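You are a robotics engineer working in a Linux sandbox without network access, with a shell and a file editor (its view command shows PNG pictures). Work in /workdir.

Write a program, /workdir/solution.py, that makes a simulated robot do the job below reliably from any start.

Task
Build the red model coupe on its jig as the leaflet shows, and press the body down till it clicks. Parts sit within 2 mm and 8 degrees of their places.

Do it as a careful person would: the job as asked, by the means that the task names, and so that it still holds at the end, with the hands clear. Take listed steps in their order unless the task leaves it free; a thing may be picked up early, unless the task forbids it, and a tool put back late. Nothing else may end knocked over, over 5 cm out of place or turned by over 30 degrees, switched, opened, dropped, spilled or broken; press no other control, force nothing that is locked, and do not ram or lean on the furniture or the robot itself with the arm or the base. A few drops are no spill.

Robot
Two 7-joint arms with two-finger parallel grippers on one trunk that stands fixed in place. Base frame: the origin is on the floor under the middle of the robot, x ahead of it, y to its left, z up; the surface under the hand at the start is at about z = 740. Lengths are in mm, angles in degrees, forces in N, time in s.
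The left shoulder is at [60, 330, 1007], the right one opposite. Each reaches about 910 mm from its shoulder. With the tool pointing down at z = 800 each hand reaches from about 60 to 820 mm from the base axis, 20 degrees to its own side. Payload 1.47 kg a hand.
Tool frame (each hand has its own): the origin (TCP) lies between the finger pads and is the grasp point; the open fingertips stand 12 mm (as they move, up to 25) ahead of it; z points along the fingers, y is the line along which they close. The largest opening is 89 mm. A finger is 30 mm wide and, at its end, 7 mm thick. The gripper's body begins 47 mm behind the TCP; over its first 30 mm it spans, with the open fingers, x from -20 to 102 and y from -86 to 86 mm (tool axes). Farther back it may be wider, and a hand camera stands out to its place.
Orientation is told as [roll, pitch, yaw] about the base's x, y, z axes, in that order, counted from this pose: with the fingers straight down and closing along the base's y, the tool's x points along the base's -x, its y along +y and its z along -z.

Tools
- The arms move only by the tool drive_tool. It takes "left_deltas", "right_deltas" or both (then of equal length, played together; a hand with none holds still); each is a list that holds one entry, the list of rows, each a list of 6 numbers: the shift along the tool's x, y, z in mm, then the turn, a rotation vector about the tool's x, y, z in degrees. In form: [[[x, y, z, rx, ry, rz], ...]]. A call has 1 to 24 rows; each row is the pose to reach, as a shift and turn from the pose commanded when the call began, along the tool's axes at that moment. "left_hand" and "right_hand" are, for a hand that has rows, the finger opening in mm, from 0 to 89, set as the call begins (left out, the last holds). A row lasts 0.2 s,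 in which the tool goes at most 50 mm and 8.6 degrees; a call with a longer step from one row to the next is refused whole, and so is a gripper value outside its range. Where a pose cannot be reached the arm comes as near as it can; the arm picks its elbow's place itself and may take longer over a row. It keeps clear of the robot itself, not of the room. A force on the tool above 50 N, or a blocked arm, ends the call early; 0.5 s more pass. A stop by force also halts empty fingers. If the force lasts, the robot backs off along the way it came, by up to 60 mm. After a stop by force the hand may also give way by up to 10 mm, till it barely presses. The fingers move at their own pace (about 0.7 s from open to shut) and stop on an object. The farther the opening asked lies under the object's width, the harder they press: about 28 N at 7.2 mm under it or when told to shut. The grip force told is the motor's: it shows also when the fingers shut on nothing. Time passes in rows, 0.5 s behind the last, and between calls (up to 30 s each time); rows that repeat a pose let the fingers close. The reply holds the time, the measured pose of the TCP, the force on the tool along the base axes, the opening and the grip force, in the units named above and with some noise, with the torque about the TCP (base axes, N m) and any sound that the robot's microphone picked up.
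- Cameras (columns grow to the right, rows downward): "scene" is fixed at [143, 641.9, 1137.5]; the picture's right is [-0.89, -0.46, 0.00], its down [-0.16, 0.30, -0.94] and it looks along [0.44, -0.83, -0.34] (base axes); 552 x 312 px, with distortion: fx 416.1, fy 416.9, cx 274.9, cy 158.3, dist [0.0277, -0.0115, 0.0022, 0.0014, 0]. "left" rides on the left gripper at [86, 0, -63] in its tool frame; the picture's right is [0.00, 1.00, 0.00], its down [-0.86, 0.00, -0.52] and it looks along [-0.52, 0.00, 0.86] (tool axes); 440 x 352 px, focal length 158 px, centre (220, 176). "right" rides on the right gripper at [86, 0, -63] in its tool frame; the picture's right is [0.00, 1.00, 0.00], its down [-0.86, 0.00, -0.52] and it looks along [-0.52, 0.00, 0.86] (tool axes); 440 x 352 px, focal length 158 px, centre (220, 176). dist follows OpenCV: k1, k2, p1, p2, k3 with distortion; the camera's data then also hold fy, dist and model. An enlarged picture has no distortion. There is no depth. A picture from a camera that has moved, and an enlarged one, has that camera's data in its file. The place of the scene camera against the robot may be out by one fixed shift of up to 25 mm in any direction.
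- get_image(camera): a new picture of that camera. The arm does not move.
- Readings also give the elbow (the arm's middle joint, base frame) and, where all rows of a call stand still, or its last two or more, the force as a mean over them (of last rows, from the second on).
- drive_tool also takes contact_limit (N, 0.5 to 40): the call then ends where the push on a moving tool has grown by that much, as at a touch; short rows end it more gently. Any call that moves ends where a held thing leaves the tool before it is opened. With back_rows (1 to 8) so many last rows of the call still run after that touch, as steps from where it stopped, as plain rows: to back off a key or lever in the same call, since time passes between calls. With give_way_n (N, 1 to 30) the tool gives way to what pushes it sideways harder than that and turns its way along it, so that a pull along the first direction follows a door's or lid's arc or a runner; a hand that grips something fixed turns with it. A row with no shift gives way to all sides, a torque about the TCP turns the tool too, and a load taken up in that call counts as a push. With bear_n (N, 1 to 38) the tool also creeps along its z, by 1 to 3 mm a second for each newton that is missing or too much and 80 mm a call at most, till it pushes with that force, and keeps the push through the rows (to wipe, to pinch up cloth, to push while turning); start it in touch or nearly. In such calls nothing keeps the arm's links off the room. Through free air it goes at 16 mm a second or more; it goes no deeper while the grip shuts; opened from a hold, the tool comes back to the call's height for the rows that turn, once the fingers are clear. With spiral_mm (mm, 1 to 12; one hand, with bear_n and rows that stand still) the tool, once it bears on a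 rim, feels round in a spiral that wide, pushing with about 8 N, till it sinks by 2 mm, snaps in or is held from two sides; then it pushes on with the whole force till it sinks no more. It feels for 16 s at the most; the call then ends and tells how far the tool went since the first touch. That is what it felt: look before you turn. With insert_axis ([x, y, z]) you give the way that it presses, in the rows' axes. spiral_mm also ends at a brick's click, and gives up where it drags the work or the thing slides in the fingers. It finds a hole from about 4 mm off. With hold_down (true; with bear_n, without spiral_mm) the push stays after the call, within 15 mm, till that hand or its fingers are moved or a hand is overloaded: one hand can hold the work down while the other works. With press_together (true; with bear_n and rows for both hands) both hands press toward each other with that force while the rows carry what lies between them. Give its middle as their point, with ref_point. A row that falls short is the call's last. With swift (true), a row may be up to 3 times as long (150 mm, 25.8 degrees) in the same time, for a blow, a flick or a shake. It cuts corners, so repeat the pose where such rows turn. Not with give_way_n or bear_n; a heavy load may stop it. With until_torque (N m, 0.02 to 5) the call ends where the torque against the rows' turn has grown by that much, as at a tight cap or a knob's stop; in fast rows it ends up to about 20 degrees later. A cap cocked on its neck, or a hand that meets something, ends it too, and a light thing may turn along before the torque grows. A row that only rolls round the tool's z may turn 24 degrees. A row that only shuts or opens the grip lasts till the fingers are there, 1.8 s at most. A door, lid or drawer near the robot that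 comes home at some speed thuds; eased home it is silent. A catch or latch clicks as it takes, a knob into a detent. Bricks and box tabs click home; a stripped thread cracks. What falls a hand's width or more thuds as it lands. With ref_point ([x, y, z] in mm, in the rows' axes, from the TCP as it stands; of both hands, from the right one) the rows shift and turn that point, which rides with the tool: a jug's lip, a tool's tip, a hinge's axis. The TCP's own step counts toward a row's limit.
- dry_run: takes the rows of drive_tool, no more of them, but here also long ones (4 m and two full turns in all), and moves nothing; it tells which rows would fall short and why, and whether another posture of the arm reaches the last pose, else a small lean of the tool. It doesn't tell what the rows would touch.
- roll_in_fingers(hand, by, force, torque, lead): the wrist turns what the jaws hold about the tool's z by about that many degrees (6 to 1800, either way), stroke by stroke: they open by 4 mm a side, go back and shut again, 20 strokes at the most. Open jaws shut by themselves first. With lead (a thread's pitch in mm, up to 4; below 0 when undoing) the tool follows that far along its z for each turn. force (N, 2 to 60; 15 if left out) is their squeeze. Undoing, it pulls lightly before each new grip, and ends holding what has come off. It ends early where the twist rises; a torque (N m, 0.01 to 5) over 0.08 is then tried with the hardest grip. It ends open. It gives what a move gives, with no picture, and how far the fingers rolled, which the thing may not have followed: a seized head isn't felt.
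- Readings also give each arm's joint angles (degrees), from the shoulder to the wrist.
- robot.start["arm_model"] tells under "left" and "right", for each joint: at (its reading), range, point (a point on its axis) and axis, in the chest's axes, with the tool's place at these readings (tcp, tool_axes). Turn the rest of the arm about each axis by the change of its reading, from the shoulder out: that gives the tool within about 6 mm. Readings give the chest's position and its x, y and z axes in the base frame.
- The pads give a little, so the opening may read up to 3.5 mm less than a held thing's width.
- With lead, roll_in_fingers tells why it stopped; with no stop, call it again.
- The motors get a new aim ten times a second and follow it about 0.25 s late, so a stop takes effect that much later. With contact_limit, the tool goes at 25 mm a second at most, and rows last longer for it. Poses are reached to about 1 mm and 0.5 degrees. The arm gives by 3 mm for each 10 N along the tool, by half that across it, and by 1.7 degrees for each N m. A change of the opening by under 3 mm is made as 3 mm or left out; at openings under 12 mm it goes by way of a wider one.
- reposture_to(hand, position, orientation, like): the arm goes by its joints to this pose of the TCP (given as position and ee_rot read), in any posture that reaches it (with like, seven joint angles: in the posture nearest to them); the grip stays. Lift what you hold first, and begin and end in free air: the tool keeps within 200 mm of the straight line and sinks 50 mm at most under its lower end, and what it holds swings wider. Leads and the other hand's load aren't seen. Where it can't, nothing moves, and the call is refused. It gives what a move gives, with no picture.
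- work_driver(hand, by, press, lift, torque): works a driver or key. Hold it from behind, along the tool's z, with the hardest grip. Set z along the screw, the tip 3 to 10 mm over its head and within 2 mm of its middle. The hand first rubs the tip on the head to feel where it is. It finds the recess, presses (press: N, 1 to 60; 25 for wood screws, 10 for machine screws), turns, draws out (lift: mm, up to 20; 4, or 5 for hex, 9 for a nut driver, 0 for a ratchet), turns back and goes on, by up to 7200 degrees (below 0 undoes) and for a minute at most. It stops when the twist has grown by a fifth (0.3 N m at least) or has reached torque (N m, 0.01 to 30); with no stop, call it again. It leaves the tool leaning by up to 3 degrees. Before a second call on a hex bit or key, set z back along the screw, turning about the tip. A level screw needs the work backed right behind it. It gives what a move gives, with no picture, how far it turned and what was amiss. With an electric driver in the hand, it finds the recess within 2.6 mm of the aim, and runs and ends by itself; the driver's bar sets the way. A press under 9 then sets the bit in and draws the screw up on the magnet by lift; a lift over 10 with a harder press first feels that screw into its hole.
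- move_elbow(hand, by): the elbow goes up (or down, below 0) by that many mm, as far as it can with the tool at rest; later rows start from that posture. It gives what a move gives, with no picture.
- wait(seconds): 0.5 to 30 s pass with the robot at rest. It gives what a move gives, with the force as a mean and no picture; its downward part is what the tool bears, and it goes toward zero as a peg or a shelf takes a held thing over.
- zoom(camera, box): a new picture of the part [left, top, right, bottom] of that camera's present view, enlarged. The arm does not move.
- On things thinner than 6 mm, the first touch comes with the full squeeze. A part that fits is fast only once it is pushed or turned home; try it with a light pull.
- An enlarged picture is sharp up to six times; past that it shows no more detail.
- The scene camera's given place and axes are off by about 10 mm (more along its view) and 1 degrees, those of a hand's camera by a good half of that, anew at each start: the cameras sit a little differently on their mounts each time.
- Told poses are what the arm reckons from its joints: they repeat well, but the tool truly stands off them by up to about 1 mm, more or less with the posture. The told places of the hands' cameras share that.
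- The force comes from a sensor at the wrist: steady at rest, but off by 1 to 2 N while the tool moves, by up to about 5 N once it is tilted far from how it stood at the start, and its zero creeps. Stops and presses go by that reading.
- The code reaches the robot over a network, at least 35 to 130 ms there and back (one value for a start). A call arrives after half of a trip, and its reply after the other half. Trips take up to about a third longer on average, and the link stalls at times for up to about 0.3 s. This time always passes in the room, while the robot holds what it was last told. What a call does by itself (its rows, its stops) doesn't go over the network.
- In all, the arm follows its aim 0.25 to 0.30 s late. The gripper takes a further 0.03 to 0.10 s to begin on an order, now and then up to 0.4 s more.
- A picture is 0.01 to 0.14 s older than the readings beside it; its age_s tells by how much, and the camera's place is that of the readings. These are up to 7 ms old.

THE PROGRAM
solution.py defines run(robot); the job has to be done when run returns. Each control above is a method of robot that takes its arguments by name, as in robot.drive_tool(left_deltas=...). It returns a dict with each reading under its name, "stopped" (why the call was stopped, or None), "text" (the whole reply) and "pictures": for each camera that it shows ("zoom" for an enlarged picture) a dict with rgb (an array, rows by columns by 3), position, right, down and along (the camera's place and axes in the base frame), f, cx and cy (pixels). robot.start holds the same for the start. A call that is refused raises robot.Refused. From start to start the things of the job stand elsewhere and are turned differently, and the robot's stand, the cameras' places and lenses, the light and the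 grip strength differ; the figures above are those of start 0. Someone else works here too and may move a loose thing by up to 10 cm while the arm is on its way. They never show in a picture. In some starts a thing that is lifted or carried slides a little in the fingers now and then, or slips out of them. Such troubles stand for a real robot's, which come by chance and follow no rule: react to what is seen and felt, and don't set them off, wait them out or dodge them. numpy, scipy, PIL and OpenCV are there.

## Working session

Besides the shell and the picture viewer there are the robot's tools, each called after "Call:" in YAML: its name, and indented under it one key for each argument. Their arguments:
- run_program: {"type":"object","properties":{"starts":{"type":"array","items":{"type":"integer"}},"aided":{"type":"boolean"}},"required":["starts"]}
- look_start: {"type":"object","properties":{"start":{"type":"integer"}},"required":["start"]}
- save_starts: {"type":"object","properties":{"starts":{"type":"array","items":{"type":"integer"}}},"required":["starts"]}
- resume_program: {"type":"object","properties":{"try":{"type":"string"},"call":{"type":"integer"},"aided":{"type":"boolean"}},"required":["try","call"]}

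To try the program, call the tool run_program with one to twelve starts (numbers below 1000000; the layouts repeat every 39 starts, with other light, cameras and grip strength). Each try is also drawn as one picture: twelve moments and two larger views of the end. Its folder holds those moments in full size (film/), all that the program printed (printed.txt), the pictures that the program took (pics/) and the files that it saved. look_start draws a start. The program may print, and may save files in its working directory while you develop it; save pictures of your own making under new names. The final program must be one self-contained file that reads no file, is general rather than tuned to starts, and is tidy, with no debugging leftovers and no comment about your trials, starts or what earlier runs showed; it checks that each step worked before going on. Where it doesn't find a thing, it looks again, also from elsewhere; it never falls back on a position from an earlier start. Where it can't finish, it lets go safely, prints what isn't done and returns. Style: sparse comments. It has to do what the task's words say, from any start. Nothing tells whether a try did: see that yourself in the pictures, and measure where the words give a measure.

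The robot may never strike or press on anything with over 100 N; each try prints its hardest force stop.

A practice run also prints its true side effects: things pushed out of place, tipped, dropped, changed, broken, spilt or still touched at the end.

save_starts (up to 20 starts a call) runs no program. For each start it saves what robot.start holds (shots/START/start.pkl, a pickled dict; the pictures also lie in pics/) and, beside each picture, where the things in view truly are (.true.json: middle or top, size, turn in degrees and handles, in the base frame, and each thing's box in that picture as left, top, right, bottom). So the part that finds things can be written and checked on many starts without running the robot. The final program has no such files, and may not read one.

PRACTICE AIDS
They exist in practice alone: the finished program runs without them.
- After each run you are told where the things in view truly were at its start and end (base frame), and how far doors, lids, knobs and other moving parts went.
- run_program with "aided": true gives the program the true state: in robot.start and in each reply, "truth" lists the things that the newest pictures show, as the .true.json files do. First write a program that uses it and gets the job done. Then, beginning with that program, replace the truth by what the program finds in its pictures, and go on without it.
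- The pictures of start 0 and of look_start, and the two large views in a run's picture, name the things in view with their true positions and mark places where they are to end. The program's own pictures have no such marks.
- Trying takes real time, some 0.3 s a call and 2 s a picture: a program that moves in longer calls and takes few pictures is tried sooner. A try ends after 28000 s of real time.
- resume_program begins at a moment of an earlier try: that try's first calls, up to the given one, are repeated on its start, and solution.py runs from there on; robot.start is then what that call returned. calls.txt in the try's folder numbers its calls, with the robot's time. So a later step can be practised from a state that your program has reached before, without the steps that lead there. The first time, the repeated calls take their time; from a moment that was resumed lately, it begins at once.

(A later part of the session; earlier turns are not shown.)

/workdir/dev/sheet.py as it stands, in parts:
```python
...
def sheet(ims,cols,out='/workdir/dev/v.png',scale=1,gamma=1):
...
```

```bash
cd /workdir; cat src/c_fit.py src/d_arm.py
```

```text
from a_geom import *  #DEV

# ---------------------------------------------------------------- fitting shapes to pictures


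def sample(image, pixels):
    pixels = np.asarray(pixels, np.float32)
    flat = pixels.reshape(len(pixels), -1, 2)
    values = cv2.remap(image, flat, None, cv2.INTER_LINEAR, borderMode=cv2.BORDER_REPLICATE)
    return values.reshape(pixels.shape[:-1] + image.shape[2:])


class View:
    """A picture, its camera's pose, and the (shape, pose) pairs known to stand in the way."""

    def __init__(self, picture, mount):
        self.rgb = np.ascontiguousarray(picture["rgb"], np.uint8)
        self.focal = picture["f"]
        self.centre = np.array([picture["cx"], picture["cy"]]) - 0.5
        self.size = np.array(self.rgb.shape[1::-1])
        self.told = shift(*picture["position"])
        self.told[:3, :3] = Rotation.from_matrix(np.c_[picture["right"], picture["down"], picture["along"]]).as_matrix()
        self.pose = self.told @ mount
        self.tone = np.log(cv2.GaussianBlur(self.rgb.astype(np.float32), (0, 0), 0.8) + 20)
        self.blockers = []
        self.source = None  # the view that this one was redrawn from

    @property
    def eye(self):
        return self.pose[:3, 3]

    def pixels(self, camera_points):
        return self.centre + self.focal * camera_points[..., :2] / np.maximum(camera_points[..., 2:], 1)

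    def project(self, points):
        return self.pixels(apply(inv(self.pose), points))

    def rays(self, pixels):
        flat = (np.asarray(pixels, float) - self.centre) / self.focal
        return flat @ self.pose[:3, :2].T + self.pose[:3, 2]

    def on_level(self, pixels, z):
        rays = self.rays(pixels)
        return self.eye + rays * (z - self.eye[2]) / np.minimum(rays[..., 2:], -1e-3)

    def shows(self, points, border=4):
        pixels = self.project(points)
        seen = ((pixels > border) & (pixels < self.size - 1 - border)).all(1)
        if self.source:
            seen &= self.source.shows(points, 1)
        for shape, pose in self.blockers:
            if seen.any():
                local = inv(pose)
                ends, eye = apply(local, points[seen]), apply(local, self.eye)
                if norm(np.cross(unit(ends - eye), shape.middle - eye), axis=1).min() < shape.radius:
                    seen[seen] = ~shape.hides(ends, eye)
        return seen


class Edges:
    """The edges that a shape shows from a pose, each paired with the likeliest edge of the picture near it."""

    def __init__(self, shape, view, pose, reach, most=400):
        index = shape.edges_seen(apply(inv(pose), view.eye), most)
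        self.expected = len(index)
        self.index = index[view.shows(apply(pose, shape.points[index]))]
        self.points = shape.points[self.index]
        self.view = view
        in_camera = inv(view.pose) @ pose
        pixels = view.pixels(apply(in_camera, self.points))
        along = view.pixels(apply(in_camera, self.points + shape.tangents[self.index])) - pixels
        self.scale = view.focal / max(apply(in_camera, shape.middle)[2], 40)
        self.length = np.minimum(norm(along, axis=1) / self.scale, 1)
        along = unit(along)
        self.across = along[:, ::-1] * [1, -1]
        self.offset, self.strength = self._search(pixels, along, max(int(reach * self.scale), 2) + 1)
        self.found = pixels + self.across * self.offset[:, None]

    def _search(self, pixels, along, steps):
        if not len(pixels):
            return np.zeros(0), np.zeros(0)
        offsets = np.arange(-steps - 1, steps + 2)
        line = pixels[:, None] + self.across[:, None] * offsets[:, None]
        strip = sample(self.view.tone, line[:, :, None] + along[:, None, None] * np.array([-2.0, 0, 2.0])[:, None])
        mean = strip.mean(2)
        rise = norm(mean[:, 2:] - mean[:, :-2], axis=2) / 2
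        sideways = norm(strip[:, 1:-1, 2] - strip[:, 1:-1, 0], axis=2) / 4
        clean = np.maximum(rise - 1.5 * sideways - 0.006, 0)[:, 1:-1]
        before, here, after = rise[:, :-2], rise[:, 1:-1], rise[:, 2:]
        strength = clean / (clean + 0.04) * ((here >= before) & (here > after))
        best = (strength * np.exp(-(offsets[2:-2] / steps) ** 2)).argmax(1)
        at = np.arange(len(best)), best
        fine = (after[at] - before[at]) / np.maximum(2 * (2 * here[at] - before[at] - after[at]), 1e-6)
        return offsets[2:-2][best] + np.clip(fine, -0.5, 0.5), strength[at]

    def misses(self, pose):
        return ((self.view.project(apply(pose, self.points)) - self.found) * self.across).sum(1)

    def weights(self, misses, spread):
        return self.length * self.strength / (1 + (misses / spread) ** 2) ** 2


def adjust(layout, slack, reaches, start=None, most=400):
    """Finds the numbers for which layout(numbers), a list of (shape, view, pose), best covers the pictures' edges.

    slack is how far each number is thought to lie from zero; reaches are the search widths of the rounds."""
    slack = np.asarray(slack, float)
    numbers = np.zeros(len(slack)) if start is None else np.array(start, float)
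    for reach in reaches:
        items = layout(numbers)
        varied = [layout(numbers + step) for step in 0.01 * np.eye(len(slack))]
        terms = []
        for i, (shape, view, pose) in enumerate(items):
            edges = Edges(shape, view, pose, reach, most)
            misses = edges.misses(pose)
            slopes = np.array([edges.misses(other[i][2]) - misses for other in varied]).T / 0.01
            terms.append((edges, misses, slopes))
        change = np.zeros(len(slack))
        for share in (0.9, 0.6, 0.4, 0.3):
            matrix, vector = np.diag(slack ** -2.0), -numbers / slack ** 2
            for edges, misses, slopes in terms:
                spread = max(share * reach * edges.scale, 1.0)
                weighted = slopes.T * edges.weights(misses + slopes @ change, spread) / (1 + 0.3 * spread ** 2)
                matrix, vector = matrix + weighted @ slopes, vector - weighted @ misses
            change = np.linalg.solve(matrix, vector)
        numbers = numbers + change
    return numbers


def about_middle(shape, pose, step):
    return nudge(pose @ shift(*shape.middle), step) @ shift(*-shape.middle)


def refine(shape, views, pose, reaches=(3, 2, 1.2, 0.7, 0.5), slack=(5, 5, 5, 10, 10, 10), most=400):
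    def layout(step):
        moved = about_middle(shape, pose, step)
        return [(shape, view, moved) for view in views]
    return about_middle(shape, pose, adjust(layout, slack, reaches, most=most))


def edge_support(shape, views, pose):
    """From 0 to 1: how much of the shape's visible outline lies on edges of the pictures."""
    got = due = 0.0
    for view in views:
        edges = Edges(shape, view, pose, 0.6)
        got += edges.weights(edges.offset, max(0.6 * edges.scale, 2.0)).sum()
        due += max(edges.length.sum(), 0.15 * edges.expected)
    return got / max(due, 1)


class Evidence:
    """Blurred maps of a picture's edges by direction, and of its paints, around a point: for trying many poses fast."""

    DIRECTIONS = 12

    def __init__(self, view, point, radius, grain):
        self.view = view
        scale = view.focal / max(apply(inv(view.pose), point)[2], 40)
        self.shrink = min(1 / (grain * scale), 1.0)
        half = int(1.3 * radius * scale * self.shrink) + 4
        self.width = 2 * half
        self.origin = view.project(point) * self.shrink - half
        warp = np.c_[self.shrink * np.eye(2), -self.origin]
        tone = view.tone if self.shrink > 0.7 else cv2.GaussianBlur(view.tone, (0, 0), 0.4 / self.shrink)
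        tone = cv2.warpAffine(tone, warp, (self.width, self.width), borderMode=cv2.BORDER_REPLICATE)
        plain = cv2.morphologyEx(tone, cv2.MORPH_OPEN, np.ones((3, 3)))  # wipes out the mat's grid
        dx, dy = cv2.Sobel(plain, -1, 1, 0) / 8, cv2.Sobel(plain, -1, 0, 1) / 8
        xx, yy, xy = (dx * dx).sum(2), (dy * dy).sum(2), (dx * dy).sum(2)
        rise = np.maximum(np.sqrt(xx + yy) - 0.012, 0)
        strength, direction = rise / (rise + 0.05), np.arctan2(2 * xy, xx - yy)
        layers = [cv2.dilate(strength * np.exp(4 * np.cos(direction - 2 * np.pi * k / self.DIRECTIONS) - 4), np.ones((3, 3)))
                  for k in range(self.DIRECTIONS)]
        self.edges = np.array([cv2.GaussianBlur(layer, (0, 0), 1.0) for layer in layers])

    def _sums(self, maps, layer, points, moves):
        seen = self.view.shows(points)
        cells = (self.view.project(points[seen]) * self.shrink - self.origin).round().astype(int)
        flat = (layer[seen] * self.width + cells[:, 1]) * self.width + cells[:, 0]
        return maps.take(flat[:, None] + moves, mode="clip").sum(0), max(seen.sum(), 0.3 * len(seen))

    def tally(self, shape, pose, shifts):
        """For each shift of the pose, the evidence found; and the most there could be."""
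        middle = apply(pose, shape.middle)
        moves = ((self.view.project(middle + shifts) - self.view.project(middle)) * self.shrink).round().astype(int) @ [1, self.width]
        index = shape.edges_seen(apply(inv(pose), self.view.eye), 130)
        points = apply(pose, shape.points[index])
        along = self.view.project(points + shape.tangents[index] @ pose[:3, :3].T) - self.view.project(points)
        layer = (np.arctan2(along[:, 0], -along[:, 1]) * self.DIRECTIONS / np.pi).round().astype(int) % self.DIRECTIONS
        return self._sums(self.edges, layer, points, moves)


def lattice(half, step, heights=(0.0,)):
    line = np.arange(-(half // step), half // step + 1) * step
    return np.array(list(itertools.product(line, line, heights)))


def search(shape, views, poses, shifts, grain=0.7, keep=4):
    """The few best of all the poses at all the shifts, best first."""
    middles = np.array([apply(pose, shape.middle) for pose in poses])
    radius = shape.radius + norm(shifts, axis=1).max() + norm(middles - middles.mean(0), axis=1).max()
    maps = [Evidence(view, middles.mean(0), radius, grain) for view in views]
    found = []
    for pose in poses:
        got, due = (sum(column) for column in zip(*(evidence.tally(shape, pose, shifts) for evidence in maps)))
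        found.append((got.max() / max(due, 1), shift(*shifts[got.argmax()]) @ pose))
    return [pose for _, pose in sorted(found, key=lambda pair: -pair[0])[:keep]]
from b_shapes import *  #DEV
from c_fit import *  #DEV

# ---------------------------------------------------------------- the arms

DOWN = turn(y=180)
TRAVEL_Z = 880.0


def tool_pose(position, yaw=0.0, pitch=0.0):
    return shift(*position) @ turn(z=yaw) @ turn(y=-pitch) @ DOWN


def lean_and_yaw(tool):
    """Splits a tool's orientation into a lean from straight down (a rotation vector) and a yaw."""
    lean = unit(np.cross(-UP, tool[:3, 2])) * angle(-UP, tool[:3, 2])
    return lean, heading(-(turn(*-lean) @ tool)[:3, 0])


class Arm:
    def __init__(self, robot, side):
        self.robot, self.side = robot, side
        self.sign = 1 if side == "left" else -1
        self.shoulder = np.add(robot.start["chest position"], robot.start["arm_model"][side]["point"][0])
        self.mount = np.eye(4)  # the camera's true pose in its told one
        self.offset = np.zeros(3)  # brings this arm's readings into the frame that both arms share
        self.camera_bias = np.zeros(3)
        self.lens = View(robot.start["pictures"][side], self.mount)
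        self.read(robot.start)
        self.camera_bias = (self.lens.told @ inv(CAMERA) - self.pose)[:3, 3]

    def read(self, reply):
        self.reply = reply
        self.opening = reply[f"{self.side}_opening"]
        self.grip_force = reply[f"{self.side}_grip_force"]
        self.force = np.array(reply[f"{self.side}_contact_force"], float)
        return reply

    @property
    def pose(self):
        pose = shift(*(self.reply[f"{self.side}_position"] + self.camera_bias + self.offset))
        pose[:3, :3] = Rotation.from_euler("xyz", self.reply[f"{self.side}_ee_rot"], degrees=True).as_matrix()
        return pose @ DOWN

    def stretch(self, tool):
        """The distance from shoulder to wrist."""
        to_wrist = apply(tool, [0, 0, -247]) - self.shoulder
        axial = to_wrist @ tool[:3, 2]
        return np.hypot(axial, norm(to_wrist - axial * tool[:3, 2]) - 76)

    def bearing(self, tool):
        return heading(apply(tool, [0, 0, -150]) - self.shoulder)

    def wrist_turn(self, tool):
        """From 0 to 360; the last joint's stops lie at both ends."""
        return (lean_and_yaw(tool)[1] - self.bearing(tool)) % 360

    def reaches(self, tool):
        return 260 < self.stretch(tool) < 636 and 14 < self.wrist_turn(tool) < 346

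    def rows(self, poses):
        here = inv(self.pose)
        return {f"{self.side}_deltas": [[untwist(here @ pose).tolist() for pose in poses]]}

    def drive(self, poses, opening=None, **options):
        if opening is not None:
            options[f"{self.side}_hand"] = float(np.clip(opening, 0, WIDEST))
        return self.read(self.robot.drive_tool(**self.rows(poses), **options))

    def leg(self, start, goal, stride):
        """Even steps from one pose to another, turning the way that keeps the wrist off its stops."""
        (lean0, yaw0), (lean1, yaw1) = lean_and_yaw(start), lean_and_yaw(goal)
        swing = (yaw1 - yaw0 + 180) % 360 - 180
        wound = self.wrist_turn(start) + swing + self.bearing(start) - self.bearing(goal)
        swing -= 360 * (int(wound > 365) - int(wound < -5))
        count = int(max(norm((goal - start)[:3, 3]) / stride, np.hypot(swing, norm(lean1 - lean0)) / 7.0)) + 1
        return [shift(*(start + (goal - start) * t)[:3, 3]) @ turn(*(lean0 + (lean1 - lean0) * t)) @ turn(z=yaw0 + swing * t) @ DOWN
                for t in np.arange(1, count + 1) / count]

    def move(self, *goals, opening=None, stride=40.0):
        """Goes through the poses and comes to rest; tells whether it got there."""
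        path = [self.pose]
        for goal in goals:
            path += self.leg(path[-1], goal, stride)
        path = path[1:] + path[-1:]
        for first in range(0, len(path), 24):
            step = untwist(inv(self.pose) @ path[first])
            if norm(step[:3]) > 49 or norm(step[3:]) > 8.5 or self.drive(path[first:first + 24], opening)["stopped"]:
                return False
        miss = untwist(inv(self.pose) @ goals[-1])
        return norm(miss[:3]) < 4 and norm(miss[3:]) < 3

    def travel(self, goal, opening=None):
        """Goes up, across over everything on the table, and down."""
        here = self.pose
        if norm((goal - here)[:2, 3]) < 15 and norm(untwist(inv(here) @ goal)[3:]) < 10:
            return self.move(goal, opening=opening)
        over = [shift(z=TRAVEL_Z - pose[2, 3]) @ pose for pose in (here, goal) if pose[2, 3] < TRAVEL_Z - 5]
        return self.move(*over, goal, opening=opening)

    def park(self):
        goal = tool_pose([330, 400 * self.sign, 980], 60 * self.sign)
        if norm((goal - self.pose)[:3, 3]) > 30:
            self.travel(tool_pose(goal[:3, 3], self.bearing(goal) + np.clip(self.wrist_turn(self.pose), 30, 330)))

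    def grip(self, opening):
        return self.drive([self.pose] * 3, opening)

    def zoom(self, pixel, half_height):
        half = np.clip(half_height, self.lens.size[1] / 12, self.lens.size[1] / 2) * self.lens.size / self.lens.size[1]
        pixel = np.clip(pixel, half, self.lens.size - half)
        reply = self.robot.zoom(camera=self.side, box=np.r_[pixel - half, pixel + half].round().astype(int).tolist())
        view = View(reply["pictures"]["zoom"], self.mount)
        view.told, view.pose = shift(*self.offset) @ view.told, shift(*self.offset) @ view.pose
        view.tool, view.opening = view.told @ inv(CAMERA), self.opening
        view.blockers = [(FINGER, pose) for pose in finger_poses(view.tool, self.opening)]
        return view

    def look(self, points, border=4.0):
        """An enlarged picture that holds the points."""
        in_camera = apply(inv(self.pose @ CAMERA @ self.mount), points)
        pixels = self.lens.pixels(in_camera)
        low, high = pixels.min(0), pixels.max(0)
        half = ((high - low) / 2 / self.lens.size).max() * self.lens.size[1]
        return self.zoom((low + high) / 2, half + border * self.lens.focal / max(in_camera[:, 2].mean(), 50))

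    def look_wide(self):
        return self.zoom(self.lens.size / 2, self.lens.size[1] / 2)

    def viewpoint(self, point, yaw, slant, distance, pitch=0.0):
        """The tool's pose that puts the camera so far from the point and so slanted from straight above it."""
        eye = apply(shift(*point) @ turn(z=yaw) @ turn(y=-slant), [0, 0, distance])
        return tool_pose(eye, yaw, pitch) @ shift(*-CAMERA[:3, 3])
```

```bash
cd /workdir; cat src/e_cal.py dev/x_survey.py dev/build.py dev/ed.py dev/sheet.py dev/tr.py dev/shapefit.py
```

```text
from d_arm import *  #DEV

# ---------------------------------------------------------------- finding the jig and truing the cameras

TABLE_HEIGHT = 740.0


class Stuck(Exception):
    """The job cannot go on."""


def find_jig(arm):
    """The floor pan's rough pose, from the green board that it stands on."""
    for x, y in ((480, -60), (420, 120), (420, -240)):
        arm.travel(tool_pose([x, y, 1100], arm.bearing(shift(x, y)) + 30 * arm.sign, -10), WIDEST)
        view = arm.look_wide()
        red, green, blue = np.moveaxis(view.tone, 2, 0)
        mask = cv2.morphologyEx(((green - red > 0.1) & (green > blue - 0.05)).astype(np.uint8), cv2.MORPH_CLOSE, np.ones((3, 3)))
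        outlines, _ = cv2.findContours(mask, cv2.RETR_EXTERNAL, cv2.CHAIN_APPROX_NONE)
        if not outlines:
            continue
        rim = view.on_level(max(outlines, key=cv2.contourArea)[:, 0], TABLE_HEIGHT + MAT_Z - TABLE_Z)
        centre, size, yaw = cv2.minAreaRect(rim[:, :2].astype(np.float32))
        if norm(sorted(size, reverse=True) - np.ptp(BOARD_BOUNDS, axis=0)) > 50:
            continue
        yaw += 90 * (size[0] < size[1])
        guesses = [shift(*centre, TABLE_HEIGHT - TABLE_Z) @ turn(z=yaw + way) @ shift(*-BOARD_BOUNDS.mean(0)) for way in (0, 180)]
        view = arm.look(np.vstack([apply(guess, PAN.corners) for guess in guesses]), 15)
        fits = [refine(PAN, [view], pose, (4, 3, 2, 1), (5, 5, 1, 0.01, 0.01, 2)) for pose in search(PAN, [view], guesses, lattice(24, 2), 1.2)]
        jig = max(fits, key=lambda pose: edge_support(PAN, [view], pose))
        if edge_support(PAN, [view], jig) > 0.25:
            return jig
    raise Stuck("the jig was not found")


def calibrate(arm, jig):
    """Finds how the camera sits on the hand from views of the pan and the fingers; returns the pan's pose."""
    pans, fingers = [], []
    for yaw, slant, pitch, opening in ((10, 5, -10, 30), (70, 40, 20, 60), (170, 15, 0, WIDEST)):
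        arm.travel(arm.viewpoint(jig[:3, 3], yaw * arm.sign, slant, 190, pitch), opening)
        pans += [arm.look(apply(jig, box(0, 92 * end, -38, 38, 0, 8)), 8) for end in SIDES]
        fingers.append(arm.look(np.vstack([apply(pose, FINGER.points) for pose in finger_poses(arm.pose, arm.opening)]), 8))
        fingers[-1].blockers = []

    def seen_pans(numbers):
        return [inv(view.told @ twist(numbers[:6])) @ nudge(jig, np.r_[numbers[6:9] + numbers[10 + i // 2 * 3:][:3], 0, 0, numbers[9]])
                for i, view in enumerate(pans)]

    def layout(numbers):
        items = [(PAN, view, view.pose @ pose) for view, pose in zip(pans, seen_pans(numbers))]
        for view in fingers:
            tool = view.pose @ inv(CAMERA @ twist(numbers[:6]))
            items += [(FINGER, view, pose) for pose in finger_poses(tool, view.opening)]
        return items

    def misses(numbers):
        gaps = [untwist(inv(fit) @ pose) / [0.5, 0.5, 0.5, 0.3, 0.3, 0.2] for fit, pose in zip(fits, seen_pans(numbers)[::2])]
        return np.concatenate(gaps + [numbers / slack])

    fits = []
    for pair in zip(pans[::2], pans[1::2]):
        guesses = [shift(*along * unit(pair[0].eye - jig[:3, 3])) @ jig @ turn(z=yaw) for along in range(-15, 16, 3) for yaw in (-1.5, 0, 1.5)]
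        tries = [refine(PAN, pair, pose, (2.5, 2, 1, 0.6), (5, 5, 5, 1, 1, 2)) for pose in search(PAN, pair, guesses, lattice(24, 1.5), 0.9, 3)]
        fits.append(inv(pair[0].pose) @ max(tries, key=lambda pose: edge_support(PAN, pair, pose)))
    slack = np.array([5] * 3 + [1] * 3 + [15] * 3 + [3] + [0.2] * 9, float)
    numbers = least_squares(misses, np.zeros(len(slack)), loss="soft_l1").x
    numbers = adjust(layout, slack, (1.2, 0.8, 0.6, 0.4, 0.4), numbers)
    support = [edge_support(shape, [view], pose) for shape, view, pose in layout(numbers)]
    print("cal", arm.side, numbers[:6].round(1), abs(numbers[10:]).max().round(2), min(support[:6]).round(2), min(support[6:]).round(2))  #DEV
    if sorted(support)[1] < 0.33:
        return None
    arm.mount = twist(numbers[:6])
    return nudge(jig, np.r_[numbers[6:9], 0, 0, numbers[9]])


def overview(arm, low, high, z, grain=0.6):
    """One picture of a patch of the table as if taken straight down, put together from enlarged ones."""
    eye = (arm.pose @ CAMERA @ arm.mount)[:3, 3]
    width, height = ((high - low)[::-1] / grain).astype(int)
    picture = dict(rgb=np.zeros((height, width, 3)), position=eye, right=[0, 1, 0], down=[1, 0, 0], along=[0, 0, -1],
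                   f=(eye[2] - z) / grain, cx=(eye[1] - low[1]) / grain, cy=(eye[0] - low[0]) / grain)
    whole = View(picture, np.eye(4))
    grid = np.dstack(np.meshgrid(np.arange(width), np.arange(height))).astype(np.float32)
    marks = np.float32([(0.3, 0.3), (0.7, 0.3), (0.7, 0.7), (0.3, 0.7)] * whole.size)

    def pixels_in(view):
        return cv2.perspectiveTransform(grid, cv2.getPerspectiveTransform(marks, np.float32(view.project(whole.on_level(marks, z)))))

    wide = arm.look_wide()
    coarse = sample(wide.rgb, pixels_in(wide)).astype(np.float32)
    total, weight = 1e-3 * coarse, np.full((height, width, 1), 1e-3, np.float32)
    xs, ys = (np.linspace(a, b, int(np.ceil((b - a) / (300 * grain))) + 1) for a, b in zip(low, high))
    for (x0, x1), (y0, y1) in itertools.product(zip(xs, xs[1:]), zip(ys, ys[1:])):
        tile = arm.look(box(x0, x1, y0, y1, z, z), 6)
        pixels = pixels_in(tile)
        room = np.minimum(pixels, tile.size.astype(np.float32) - 1 - pixels)
        share = np.clip(np.minimum(room[..., :1], room[..., 1:]), 0, 12)
        fine = sample(tile.rgb, pixels).astype(np.float32)
        inside = share[..., 0] > 0
        if inside.any():
            total += share * fine * np.median((coarse[inside][::7] + 1) / (fine[inside][::7] + 1), axis=0)
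            weight += share
    whole = View(dict(picture, rgb=np.clip(total / weight, 0, 255)), np.eye(4))
    whole.source = wide
    return whole


def vantage(arm, eye, points):
    """A pose in reach, with the camera near the eye, that shows most of the points; and its cost."""
    options = []
    lens = arm.lens
    for pull, yaw, pitch in itertools.product((0, 0.08, 0.16, 0.3), range(0, 360, 30), (-15, -5, 5, 15)):
        tool = arm.viewpoint(eye + pull * (arm.shoulder - eye), yaw, 0, 0, pitch)
        if arm.reaches(tool):
            lens.pose, lens.blockers = tool @ CAMERA, [(FINGER, pose) for pose in finger_poses(tool, WIDEST)]
            swing = abs(arm.wrist_turn(tool) - arm.wrist_turn(arm.pose))
            options.append((1 - lens.shows(points).mean() + pull / 2 + swing / 6000, tool))
    return min(options, key=lambda option: option[0], default=(np.inf, None))
import pickle,time
def run(robot):
    np.set_printoptions(suppress=True,linewidth=200,legacy='1.25')
    t=time.time()
    left,right=Arm(robot,'left'),Arm(robot,'right')
    left.park()
    jig=find_jig(right); print('rough',untwist(jig).round(1))
    jig=calibrate(right,jig); print('jig',untwist(jig).round(2))
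    out=[]
    mid=apply(jig,[0,40,MAT_Z]); arm=right
    for dx,dy in((10,-300),(-130,-70),(-130,70),(10,300)):
        if arm is right and mid[1]+dy>0:
            right.park(); arm=left
            j=calibrate(left,jig); left.offset=(jig-j)[:3,3]; print('jig',untwist(j).round(2))
        ys=sorted([mid[1]-80*np.sign(dy),mid[1]+460*np.sign(dy)])
        low,high=np.array([mid[0]-310,ys[0]]),np.array([mid[0]+230,ys[1]])
        pts=np.r_[(low+high)/2,mid[2]]+lattice(240,40)
        c,goal=vantage(arm,mid+[dx,dy,400],pts)
        ok=arm.travel(goal)
        v=overview(arm,low,high,mid[2]+5)
        def d(v): return dict(rgb=v.rgb,position=v.eye,right=v.pose[:3,0],down=v.pose[:3,1],along=v.pose[:3,2],f=v.focal,cx=v.centre[0]+.5,cy=v.centre[1]+.5)
        out.append(dict(d(v),source=d(v.source),tool=v.source.tool,side=arm.side))
        print(ok,round(c,2),round(time.time()-t),end='; ')
    pickle.dump(dict(jig=jig,views=out),open('survey.pkl','wb'))
"""usage: build.py [--final] [extra.py ...]; joins src/*.py into solution.py. Lines ending in #DEV are dropped in the final build."""
import sys,glob,re
final='--final' in sys.argv
out=''
for f in sorted(glob.glob('/workdir/src/[a-z]_*.py'))+[a for a in sys.argv[1:] if a.endswith('.py')]:
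    t=''
    for l in open(f):
        if re.match(r'from [a-z]_\w+ import',l): continue
        if final and l.rstrip().endswith('#DEV'): continue
        t+=l
    out+=t.strip('\n')+'\n\n\n'
open('/workdir/solution.py','w').write(out.rstrip('\n')+'\n')
compile(out,'solution.py','exec')
def sub(f,a,b,n=1):
    p=f if f.startswith('/') else '/workdir/src/'+f; s=open(p).read()
    assert s.count(a)>=1,('missing',f,a[:70])
    assert n!=1 or s.count(a)==1,('many',f,a[:70])
    open(p,'w').write(s.replace(a,b))
def between(f,a,b,new):
    p='/workdir/src/'+f; s=open(p).read(); i=s.index(a); j=s.index(b,i) if b else len(s)
    open(p,'w').write(s[:i]+new+s[j:])
import sys,cv2,numpy as np
def sheet(ims,cols,out='/workdir/dev/v.png',scale=1,gamma=1):
    h=max(i.shape[0] for i in ims); w=max(i.shape[1] for i in ims)
    rows=(len(ims)+cols-1)//cols
    S=np.zeros((rows*h,cols*w,3),np.uint8)
    for k,i in enumerate(ims):
        if i.ndim==2: i=np.dstack([i]*3)
        S[k//cols*h:k//cols*h+i.shape[0],k%cols*w:k%cols*w+i.shape[1]]=i
    if gamma!=1: S=(255*(S/255.)**gamma).astype(np.uint8)
    if scale!=1: S=cv2.resize(S,None,fx=scale,fy=scale,interpolation=cv2.INTER_AREA if scale<1 else cv2.INTER_CUBIC)
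    cv2.imwrite(out,S[...,::-1])
import json,glob,pickle
def truth(s):
    T={}
    for f in glob.glob(f'/workdir/shots/{s}/pics/*.true.json'):
        for t in json.load(open(f))['things']:
            T[(t['name'],tuple(t['centre']))]=t
    return list(T.values())
if __name__=='__main__':
    for s in range(20):
        st=pickle.load(open(f'/workdir/shots/{s}/start.pkl','rb'))
        print('==',s,st['left_position'],st['right_position'],st['chest position'],st['pictures']['scene']['position'])
        print('; '.join(f"{t['name'].split()[-1] if t['name']!='wheel set' else 'axle'} {int(t['centre'][0])},{int(t['centre'][1])},{int(t['foot_top_z'][0])} y{int(t['yaw'])}"+(f" t{t['tilt']}" if t.get('tilt') else '') for t in sorted(truth(s),key=lambda t:t['name'])))
from ortho import *
from c_fit import *
def view(i):
    v=View(L[i]['pic'],np.eye(4)); v.pose=C[i]; v.id=i; return v
class NS(dict):
    __getattr__=dict.__getitem__
def shapefit(make,par,views,pose,reaches=(2,1.5,1,.8,.6,.5,.4,.4),slack=(2,2,.01,.01,.01,2),ps=1.0,step=.7,quiet=False):
    names=list(par); p0=np.array([par[k] for k in names],float); n=len(p0)
    x=np.zeros(n+6); sl=np.r_[np.full(n,ps),slack]
    def parts(x):
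        r=make(NS(zip(names,p0+x[:n]))); return r if isinstance(r,tuple) else (r,[])
    def corners(x):
        s,o=parts(x); return np.vstack([np.array(c,float) for c,_ in list(s)+list(o)])
    for reach in reaches:
        sh=Shape(*parts(x),step=step)
        def world(x):
            c=corners(x); return apply(nudge(pose,x[n:]),c[sh.ends[0]]*(1-sh.share)+c[sh.ends[1]]*sh.share)
        W=[world(x)]+[world(x+d) for d in .01*np.eye(n+6)]
        terms=[]
        for v in views:
            e=Edges(sh,v,nudge(pose,x[n:]),reach,3000)
            M=np.array([((v.project(w[e.index])-e.found)*e.across).sum(1) for w in W])
            terms.append((e,M[0],(M[1:]-M[0]).T/.01))
        ch=np.zeros(n+6)
        for share in(.9,.6,.4,.3):
            A=np.diag(sl**-2.);b=-x/sl**2
            for e,mi,J in terms:
                sp=max(share*reach*e.scale,1); w=J.T*e.weights(mi+J@ch,sp)/(1+.3*sp**2); A=A+w@J; b=b-w@mi
            ch=np.linalg.solve(A,b)
        x=x+ch
    sh=Shape(*parts(x),step=step); T=nudge(pose,x[n:])
    if not quiet:
        print(', '.join(f'{k}={v:.2f}' for k,v in zip(names,p0+x[:n])))
        print('  pose',T[:3,3].round(2),Rotation.from_matrix(T[:3,:3]).as_euler('xyz',degrees=True).round(2),'support',round(edge_support(sh,views,T),2))
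    return sh,T
def overlay(v,items,gamma=.6,s=1,flip=True):
    im=(255*(v.rgb/255.)**gamma).astype('u1'); im=cv2.resize(im,None,fx=s,fy=s,interpolation=cv2.INTER_CUBIC)
    for sh,T in items:
        e=Edges(sh,v,T,.6,3000); px=(v.project(apply(T,e.points))+.5)*s-.5
        ok=e.weights(e.offset,max(.6*e.scale,2))/np.maximum(e.length,1e-3)>.2
        for q,o in zip(px,ok): im[int(round(q[1])):int(round(q[1]))+1+(s>1.4),int(round(q[0])):int(round(q[0]))+1+(s>1.4)]=(0,255,255) if o else (255,0,255)
    return np.ascontiguousarray(im[::-1,::-1]) if flip else im
def peg(x,y,z,h=6.5,r=1.7,cone=2.4,tip=.5): return lathe('z',(x,y,z),[(-.3,r),(h-cone,r),(h,tip)],12)
ims=[]
def do(n,make,par,T,show,V=None,slack=(2,2,.01,.01,.01,2),**k):
    print(n); V=V or [view(i) for i in idx(n)]
    r=make(NS(par)); sh=Shape(*(r if isinstance(r,tuple) else (r,[])))
    T=refine(sh,V,T,(3,3,2,2,1),slack)
    sh,T=shapefit(make,par,V,T,quiet=True,slack=slack,**k)
    for rep in range(2):
        for v in V:
            T2=refine(sh,[v],T,(1.5,1,.6,.4),(.3,.3,.3,.001,.001,.001)); v.pose=T@inv(T2)@v.pose
        sh,T=shapefit(make,par,V,T,slack=slack,quiet=rep==0,**k)
    ims.extend(overlay(v,[(sh,T)]) for v in V if v.id in show); return T
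```

```bash
cd /workdir; cat > dev/sv.py <<'E'
import sys,pickle
sys.path[:0]=['/workdir/src','/workdir/dev']
from sheet import *
ims=[]
for s in sys.argv[1:]:
    d=pickle.load(open(f'/workdir/runs/{s}/survey.pkl','rb'))
    ims+=[v['rgb'][::-1,::-1] for v in d['views']]
sheet(ims,2)
E
python3 dev/sv.py 007_start2; python3 dev/tr.py | head -40; ls runs
```

```text
== 0 [443.8, 131.3, 1030.6] [409.0, -215.9, 1098.4] [0.2, 0.2, 1007.0] [ 143.   641.9 1137.5]
pan 580,-95,762 y-90; dashboard 560,-354,750 y106; tub 694,-398,740 y27 t11; body 692,-95,750 y-90; board 620,-95,740 y-90; block 678,172,750 y-169; plenum 621,237,740 y80; plenum 684,-211,750 y11; silencer 605,148,750 y117; wing 542,-424,740 y-150; wheel 550,-210,750 y-80; seat 490,-45,750 y1; seat 465,-113,740 y-170; axle 518,179,748 y-48 t7; axle 577,79,748 y-108 t7
== 1 [409.4, 215.7, 1044.7] [438.5, -150.4, 1003.2] [0.1, -0.0, 1006.9] [ 346.4  832.1 1127.8]
pan 580,5,762 y-90; dashboard 494,-248,750 y150; tub 607,-327,740 y-152 t7; body 692,5,750 y-90; board 620,5,740 y-90; block 627,257,750 y61; plenum 501,111,750 y-128; plenum 679,224,750 y-70; silencer 482,159,750 y-107; wing 734,-328,740 y64; wheel 475,-163,737 y74 t50; seat 712,-234,750 y-10; seat 648,-212,750 y-91; axle 565,301,740 y-174 t9; axle 693,338,740 y83
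== 2 [380.5, 92.8, 1083.7] [411.8, -210.8, 1093.4] [-0.1, 0.0, 1007.2] [ 367.   605.  1252.1]
pan 630,-145,762 y-90; dashboard 540,-370,750 y-58; tub 780,-435,750 y95; body 742,-145,750 y-90; board 670,-145,740 y-90; block 688,147,750 y12; plenum 804,93,750 y-113; plenum 825,-176,740 y90 t90; silencer 556,-151,750 y-58; wing 666,-444,736 y48 t18; wheel 589,-61,750 y94; seat 534,-221,750 y-31; seat 622,-301,750 y-79; axle 536,109,740 y98 t9; axle 655,4,749 y71 t5
== 3 [435.9, 155.7, 1045.4] [394.7, -241.4, 1065.2] [-0.1, 0.1, 1006.9] [ 144.1  770.1 1122.1]
pan 580,-95,762 y-90; dashboard 542,-415,740 y-9 t11; tub 721,-408,740 y-28 t9; body 692,-95,750 y-90; board 620,-95,740 y-90; block 734,238,740 y-13; plenum 670,79,750 y149; plenum 687,37,750 y-161; silencer 621,29,750 y51; wing 620,-360,750 y171; wheel 705,-323,750 y10; seat 498,-285,750 y-107; seat 485,-71,750 y94; axle 629,330,738 y61 t169; axle 474,18,740 y116 t9
== 4 [372.5, 121.4, 1105.2] [427.4, -176.7, 1050.0] [-0.0, -0.1, 1007.0] [  95.4  613.7 1057.2]
pan 580,-95,762 y-90; dashboard 532,-401,740 y92; tub 657,-419,740 y95 t9; body 692,-95,750 y-90; board 620,-95,740 y-90; block 625,119,750 y-166; plenum 666,222,740 y-82; silencer 610,220,740 y-5 t14; wing 456,-403,740 y-15; wheel 720,-351,750 y7; seat 537,-232,750 y19; seat 509,-181,750 y-89; axle 527,205,740 y168 t9; axle 749,218,740 y-32 t9
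== 5 [436.4, 153.7, 1035.0] [420.9, -192.3, 1059.4] [0.0, 0.1, 1007.0] [ 447.2  611.  1200.3]
pan 630,-145,762 y-90; dashboard 597,-410,750 y144; tub 701,-369,750 y-144; body 742,-145,750 y-90; board 670,-145,740 y-90; block 690,115,750 y14; plenum 756,112,750 y-166; plenum 782,29,750 y73; silencer 512,-107,740 y110 t15; wing 506,-261,738 y-114 t6; wheel 590,-218,750 y-96; seat 663,-475,740 y3; seat 560,-171,750 y170; axle 437,143,736 y166 t159; axle 688,17,748 y122 t7
== 6 [437.2, 306.5, 1022.5] [442.0, -137.6, 1049.4] [-0.0, -0.0, 1007.3] [ 115.4  722.3 1082.3]
pan 580,5,762 y-90; dashboard 562,-212,750 y174; tub 714,-310,740 y22 t9; body 692,5,750 y-90; board 620,5,740 y-90; block 625,243,750 y149; plenum 684,275,750 y-90; plenum 756,224,750 y127; silencer 506,2,750 y120; wing 459,-99,738 y-158 t6; wheel 575,-147,750 y-19; seat 458,-280,740 y131; seat 464,126,740 y90; axle 548,239,749 y-90 t3; axle 618,133,749 y-50 t177
== 7 [431.8, 167.6, 1004.3] [420.4, -191.4, 1029.4] [0.2, -0.2, 1007.1] [ 193.2  935.1 1364.1]
pan 630,-95,762 y-90; dashboard 540,-402,740 y-24 t14; tub 643,-276,750 y179; body 742,-95,750 y-90; board 670,-95,740 y-90; block 774,167,750 y-167; plenum 533,-14,750 y-32; plenum 827,-130,740 y-79 t90; silencer 696,162,750 y29; wing 511,-223,736 y82 t15; wheel 643,65,750 y47; seat 513,-151,740 y-153; seat 744,-400,734 y-173 t78; axle 552,113,748 y-35 t7; axle 643,236,740 y79
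== 8 [364.2, 143.9, 1102.2] [442.1, -137.9, 1019.1] [-0.0, -0.0, 1006.9] [ 287.5  839.2 1146.8]
pan 580,5,762 y-90; dashboard 568,-244,750 y-69; tub 756,-274,750 y-145; body 692,5,750 y-90; board 620,5,740 y-90; block 663,260,750 y-99; plenum 590,197,750 y-89; plenum 752,163,750 y146; silencer 482,55,750 y71; wing 475,-11,736 y74 t18; wheel 482,-151,750 y-124; seat 464,-254,740 y112; seat 655,-246,750 y-124; axle 490,205,738 y-122 t168; axle 725,332,740 y-80
== 9 [360.7, 153.0, 1097.5] [424.4, -184.1, 1017.1] [-0.1, 0.0, 1007.0] [  97.4  556.9 1162.7]
pan 580,-95,762 y-90; dashboard 517,-415,740 y-111; tub 614,-321,750 y-76; body 692,-95,750 y-90; board 620,-95,740 y-90; block 622,217,739 y-127 t16; plenum 457,19,740 y95; plenum 701,79,750 y77; silencer 654,118,750 y47; wing 468,-146,736 y72 t18; wheel 518,-1,750 y64; seat 492,-73,750 y-90; seat 571,-244,750 y-109; axle 519,208,740 y-21 t9; axle 725,160,750 y129
== 10 [446.2, 123.4, 1017.8] [420.3, -257.3, 1074.3] [-0.2, 0.0, 1007.0] [ -26.   882.5 1355. ]
pan 580,-95,762 y-90; dashboard 558,-334,750 y-66; tub 472,-326,740 y89 t15; body 692,-95,750 y-90; board 620,-95,740 y-90; block 467,54,739 y-156 t18; plenum 676,145,750 y-171; plenum 742,84,750 y125; silencer 621,82,750 y102; wing 457,-74,740 y25; wheel 585,-286,750 y-22; seat 618,-333,750 y35; seat 469,-142,740 y-163 t29; axle 498,133,750 y-21; axle 669,222,740 y17 t9
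== 11 [453.2, 93.8, 1023.1] [411.3, -283.9, 1062.7] [-0.1, -0.0, 1007.0] [ 367.4  662.8 1130.4]
pan 630,-145,762 y-90; dashboard 543,-464,740 y95; tub 773,-382,750 y150; body 773,-170,750 y86; board 670,-145,740 y-90; block 508,-88,736 y-55 t26; plenum 733,120,750 y30; plenum 736,5,750 y107; silencer 681,189,740 y-140; wing 662,-383,750 y0; wheel 531,-323,750 y126; seat 767,-476,740 y-57; seat 553,-140,750 y-153; axle 606,144,750 y91; axle 641,18,750 y167 t1
== 12 [437.1, 151.4, 1037.9] [427.4, -177.8, 1021.1] [0.1, -0.1, 1007.0] [ 228.9  628.3 1218.7]
pan 630,-45,762 y-90; dashboard 551,-279,750 y118; tub 740,-304,750 y27; body 742,-45,750 y-90; board 670,-45,740 y-90; block 534,96,750 y171; plenum 747,254,740 y-125 t37; plenum 783,79,750 y-137; silencer 756,192,750 y-137; wing 601,-378,740 y-82; wheel 532,-175,750 y-173; seat 530,-112,750 y-172; seat 546,-213,750 y-12; axle 619,189,750 y-5 t1; axle 517,21,740 y84 t9
== 13 [384.0, 78.5, 1055.8] [377.8, -266.3, 1075.3] [-0.0, -0.2, 1007.1] [ 335.4  665.4 1073. ]
pan 580,-145,762 y-90; dashboard 516,-428,750 y94; tub 658,-400,750 y17; body 692,-145,750 y-90; board 620,-145,740 y-90; block 722,142,750 y-72; plenum 593,95,750 y-135; plenum 718,-308,750 y-149; silencer 652,-10,750 y-102; wing 478,-218,736 y77 t18; wheel 589,-397,750 y63; seat 456,-326,740 y40; seat 503,-60,750 y81; axle 522,165,740 y172 t9; axle 476,35,740 y-27 t9
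== 14 [434.4, 160.7, 1056.8] [426.5, -251.8, 1107.2] [0.0, -0.0, 1007.2] [  -8.3  571.  1232.2]
pan 580,-45,762 y-90; dashboard 520,-292,750 y-155; tub 631,-268,750 y47; body 692,-45,750 y-90; board 620,-45,740 y-90; block 630,154,750 y31; plenum 596,75,750 y148; plenum 744,77,750 y-72; silencer 783,212,740 y135; wing 475,-221,736 y62 t18; wheel 481,-63,750 y124; seat 777,-307,740 y127; seat 619,-352,740 y-84; axle 486,289,740 y-63 t88; axle 651,286,740 y-89
== 15 [438.1, 148.6, 1034.4] [416.2, -202.6, 1040.2] [0.1, -0.1, 1006.9] [  96.4  590.8 1155.9]
pan 580,-95,762 y-90; dashboard 502,-417,740 y-20 t10; tub 698,-335,750 y-90; body 717,-112,750 y88; board 620,-95,740 y-90; block 457,-124,739 y-150 t4; plenum 651,208,740 y82 t27; plenum 756,41,750 y8; silencer 492,-28,750 y-111; wing 617,-290,750 y161; wheel 456,-249,740 y-19; seat 758,-380,750 y112; seat 461,-178,740 y180; axle 556,190,738 y138 t11; axle 390,34,740 y-171 t1
== 16 [430.7, 169.7, 1016.6] [568.5, -239.8, 999.3] [-0.0, 0.1, 1006.8] [  59.1  626.1 1050.9]
pan 630,-45,762 y-90; dashboard 542,-258,750 y-134; tub 752,-365,740 y156 t8; body 741,-201,750 y-91; leaflet 933,-64,740 y-87; board 670,-45,740 y-90; block 800,259,738 y54 t21; plenum 558,14,750 y-148; plenum 768,144,750 y176; silencer 509,76,740 y-49; wing 635,-239,750 y94; wheel 662,-280,750 y-153; seat 663,-355,740 y174; seat 543,-134,750 y-38; axle 621,278,740 y92; axle 687,216,750 y86
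== 17 [372.7, 121.7, 1105.6] [425.7, -181.2, 1068.2] [0.1, -0.1, 1006.9] [ 262.5  653.6 1271.5]
pan 630,-95,762 y-90; dashboard 610,-376,750 y43; tub 775,-385,750 y121; body 742,-95,750 y-90; board 670,-95,740 y-90; block 687,42,750 y-56; plenum 589,24,750 y-85; plenum 824,51,740 y80 t90; silencer 517,-209,740 y173; wing 681,-404,736 y-141 t18; wheel 570,-214,750 y12; seat 708,-238,750 y-127; seat 510,9,740 y157; axle 626,205,740 y172 t9; axle 537,-68,738 y-40 t11
== 18 [422.7, 190.2, 1031.1] [360.2, -153.8, 1105.3] [-0.2, -0.1, 1007.0] [  65.1  689.6 1085.3]
pan 580,5,762 y-90; dashboard 535,-214,750 y77; tub 743,-320,740 y167 t8; body 692,5,750 y-90; board 620,5,740 y-90; block 713,278,750 y97; plenum 777,244,740 y-122; plenum 749,175,750 y-94; silencer 456,118,740 y-108; wing 473,-81,736 y29 t18; wheel 491,-12,750 y-36; seat 617,-170,750 y104; seat 648,-323,740 y12; axle 486,267,740 y89 t9; axle 597,243,750 y-159
== 19 [472.8, 248.7, 1017.7] [417.9, -198.6, 1088.1] [0.3, 0.1, 1007.0] [  98.9 1094.9 1158.6]
pan 580,5,762 y-90; dashboard 528,-317,740 y-146; tub 722,-261,750 y-118; body 692,5,750 y-90; board 620,5,740 y-90; block 597,340,740 y96; plenum 664,234,750 y-67; plenum 754,170,750 y-69; silencer 653,129,750 y56; wing 496,-9,750 y-3; wheel 535,-48,750 y124; seat 459,-252,740 y-7; seat 629,-315,740 y153; axle 469,270,735 y161 t142; axle 759,313,740 y127 t9
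002_start0
003_start0
004_start0
005_start0
006_start2
006_start7
007_start1
007_start10
007_start11
007_start2
007_start4
007_start7
```

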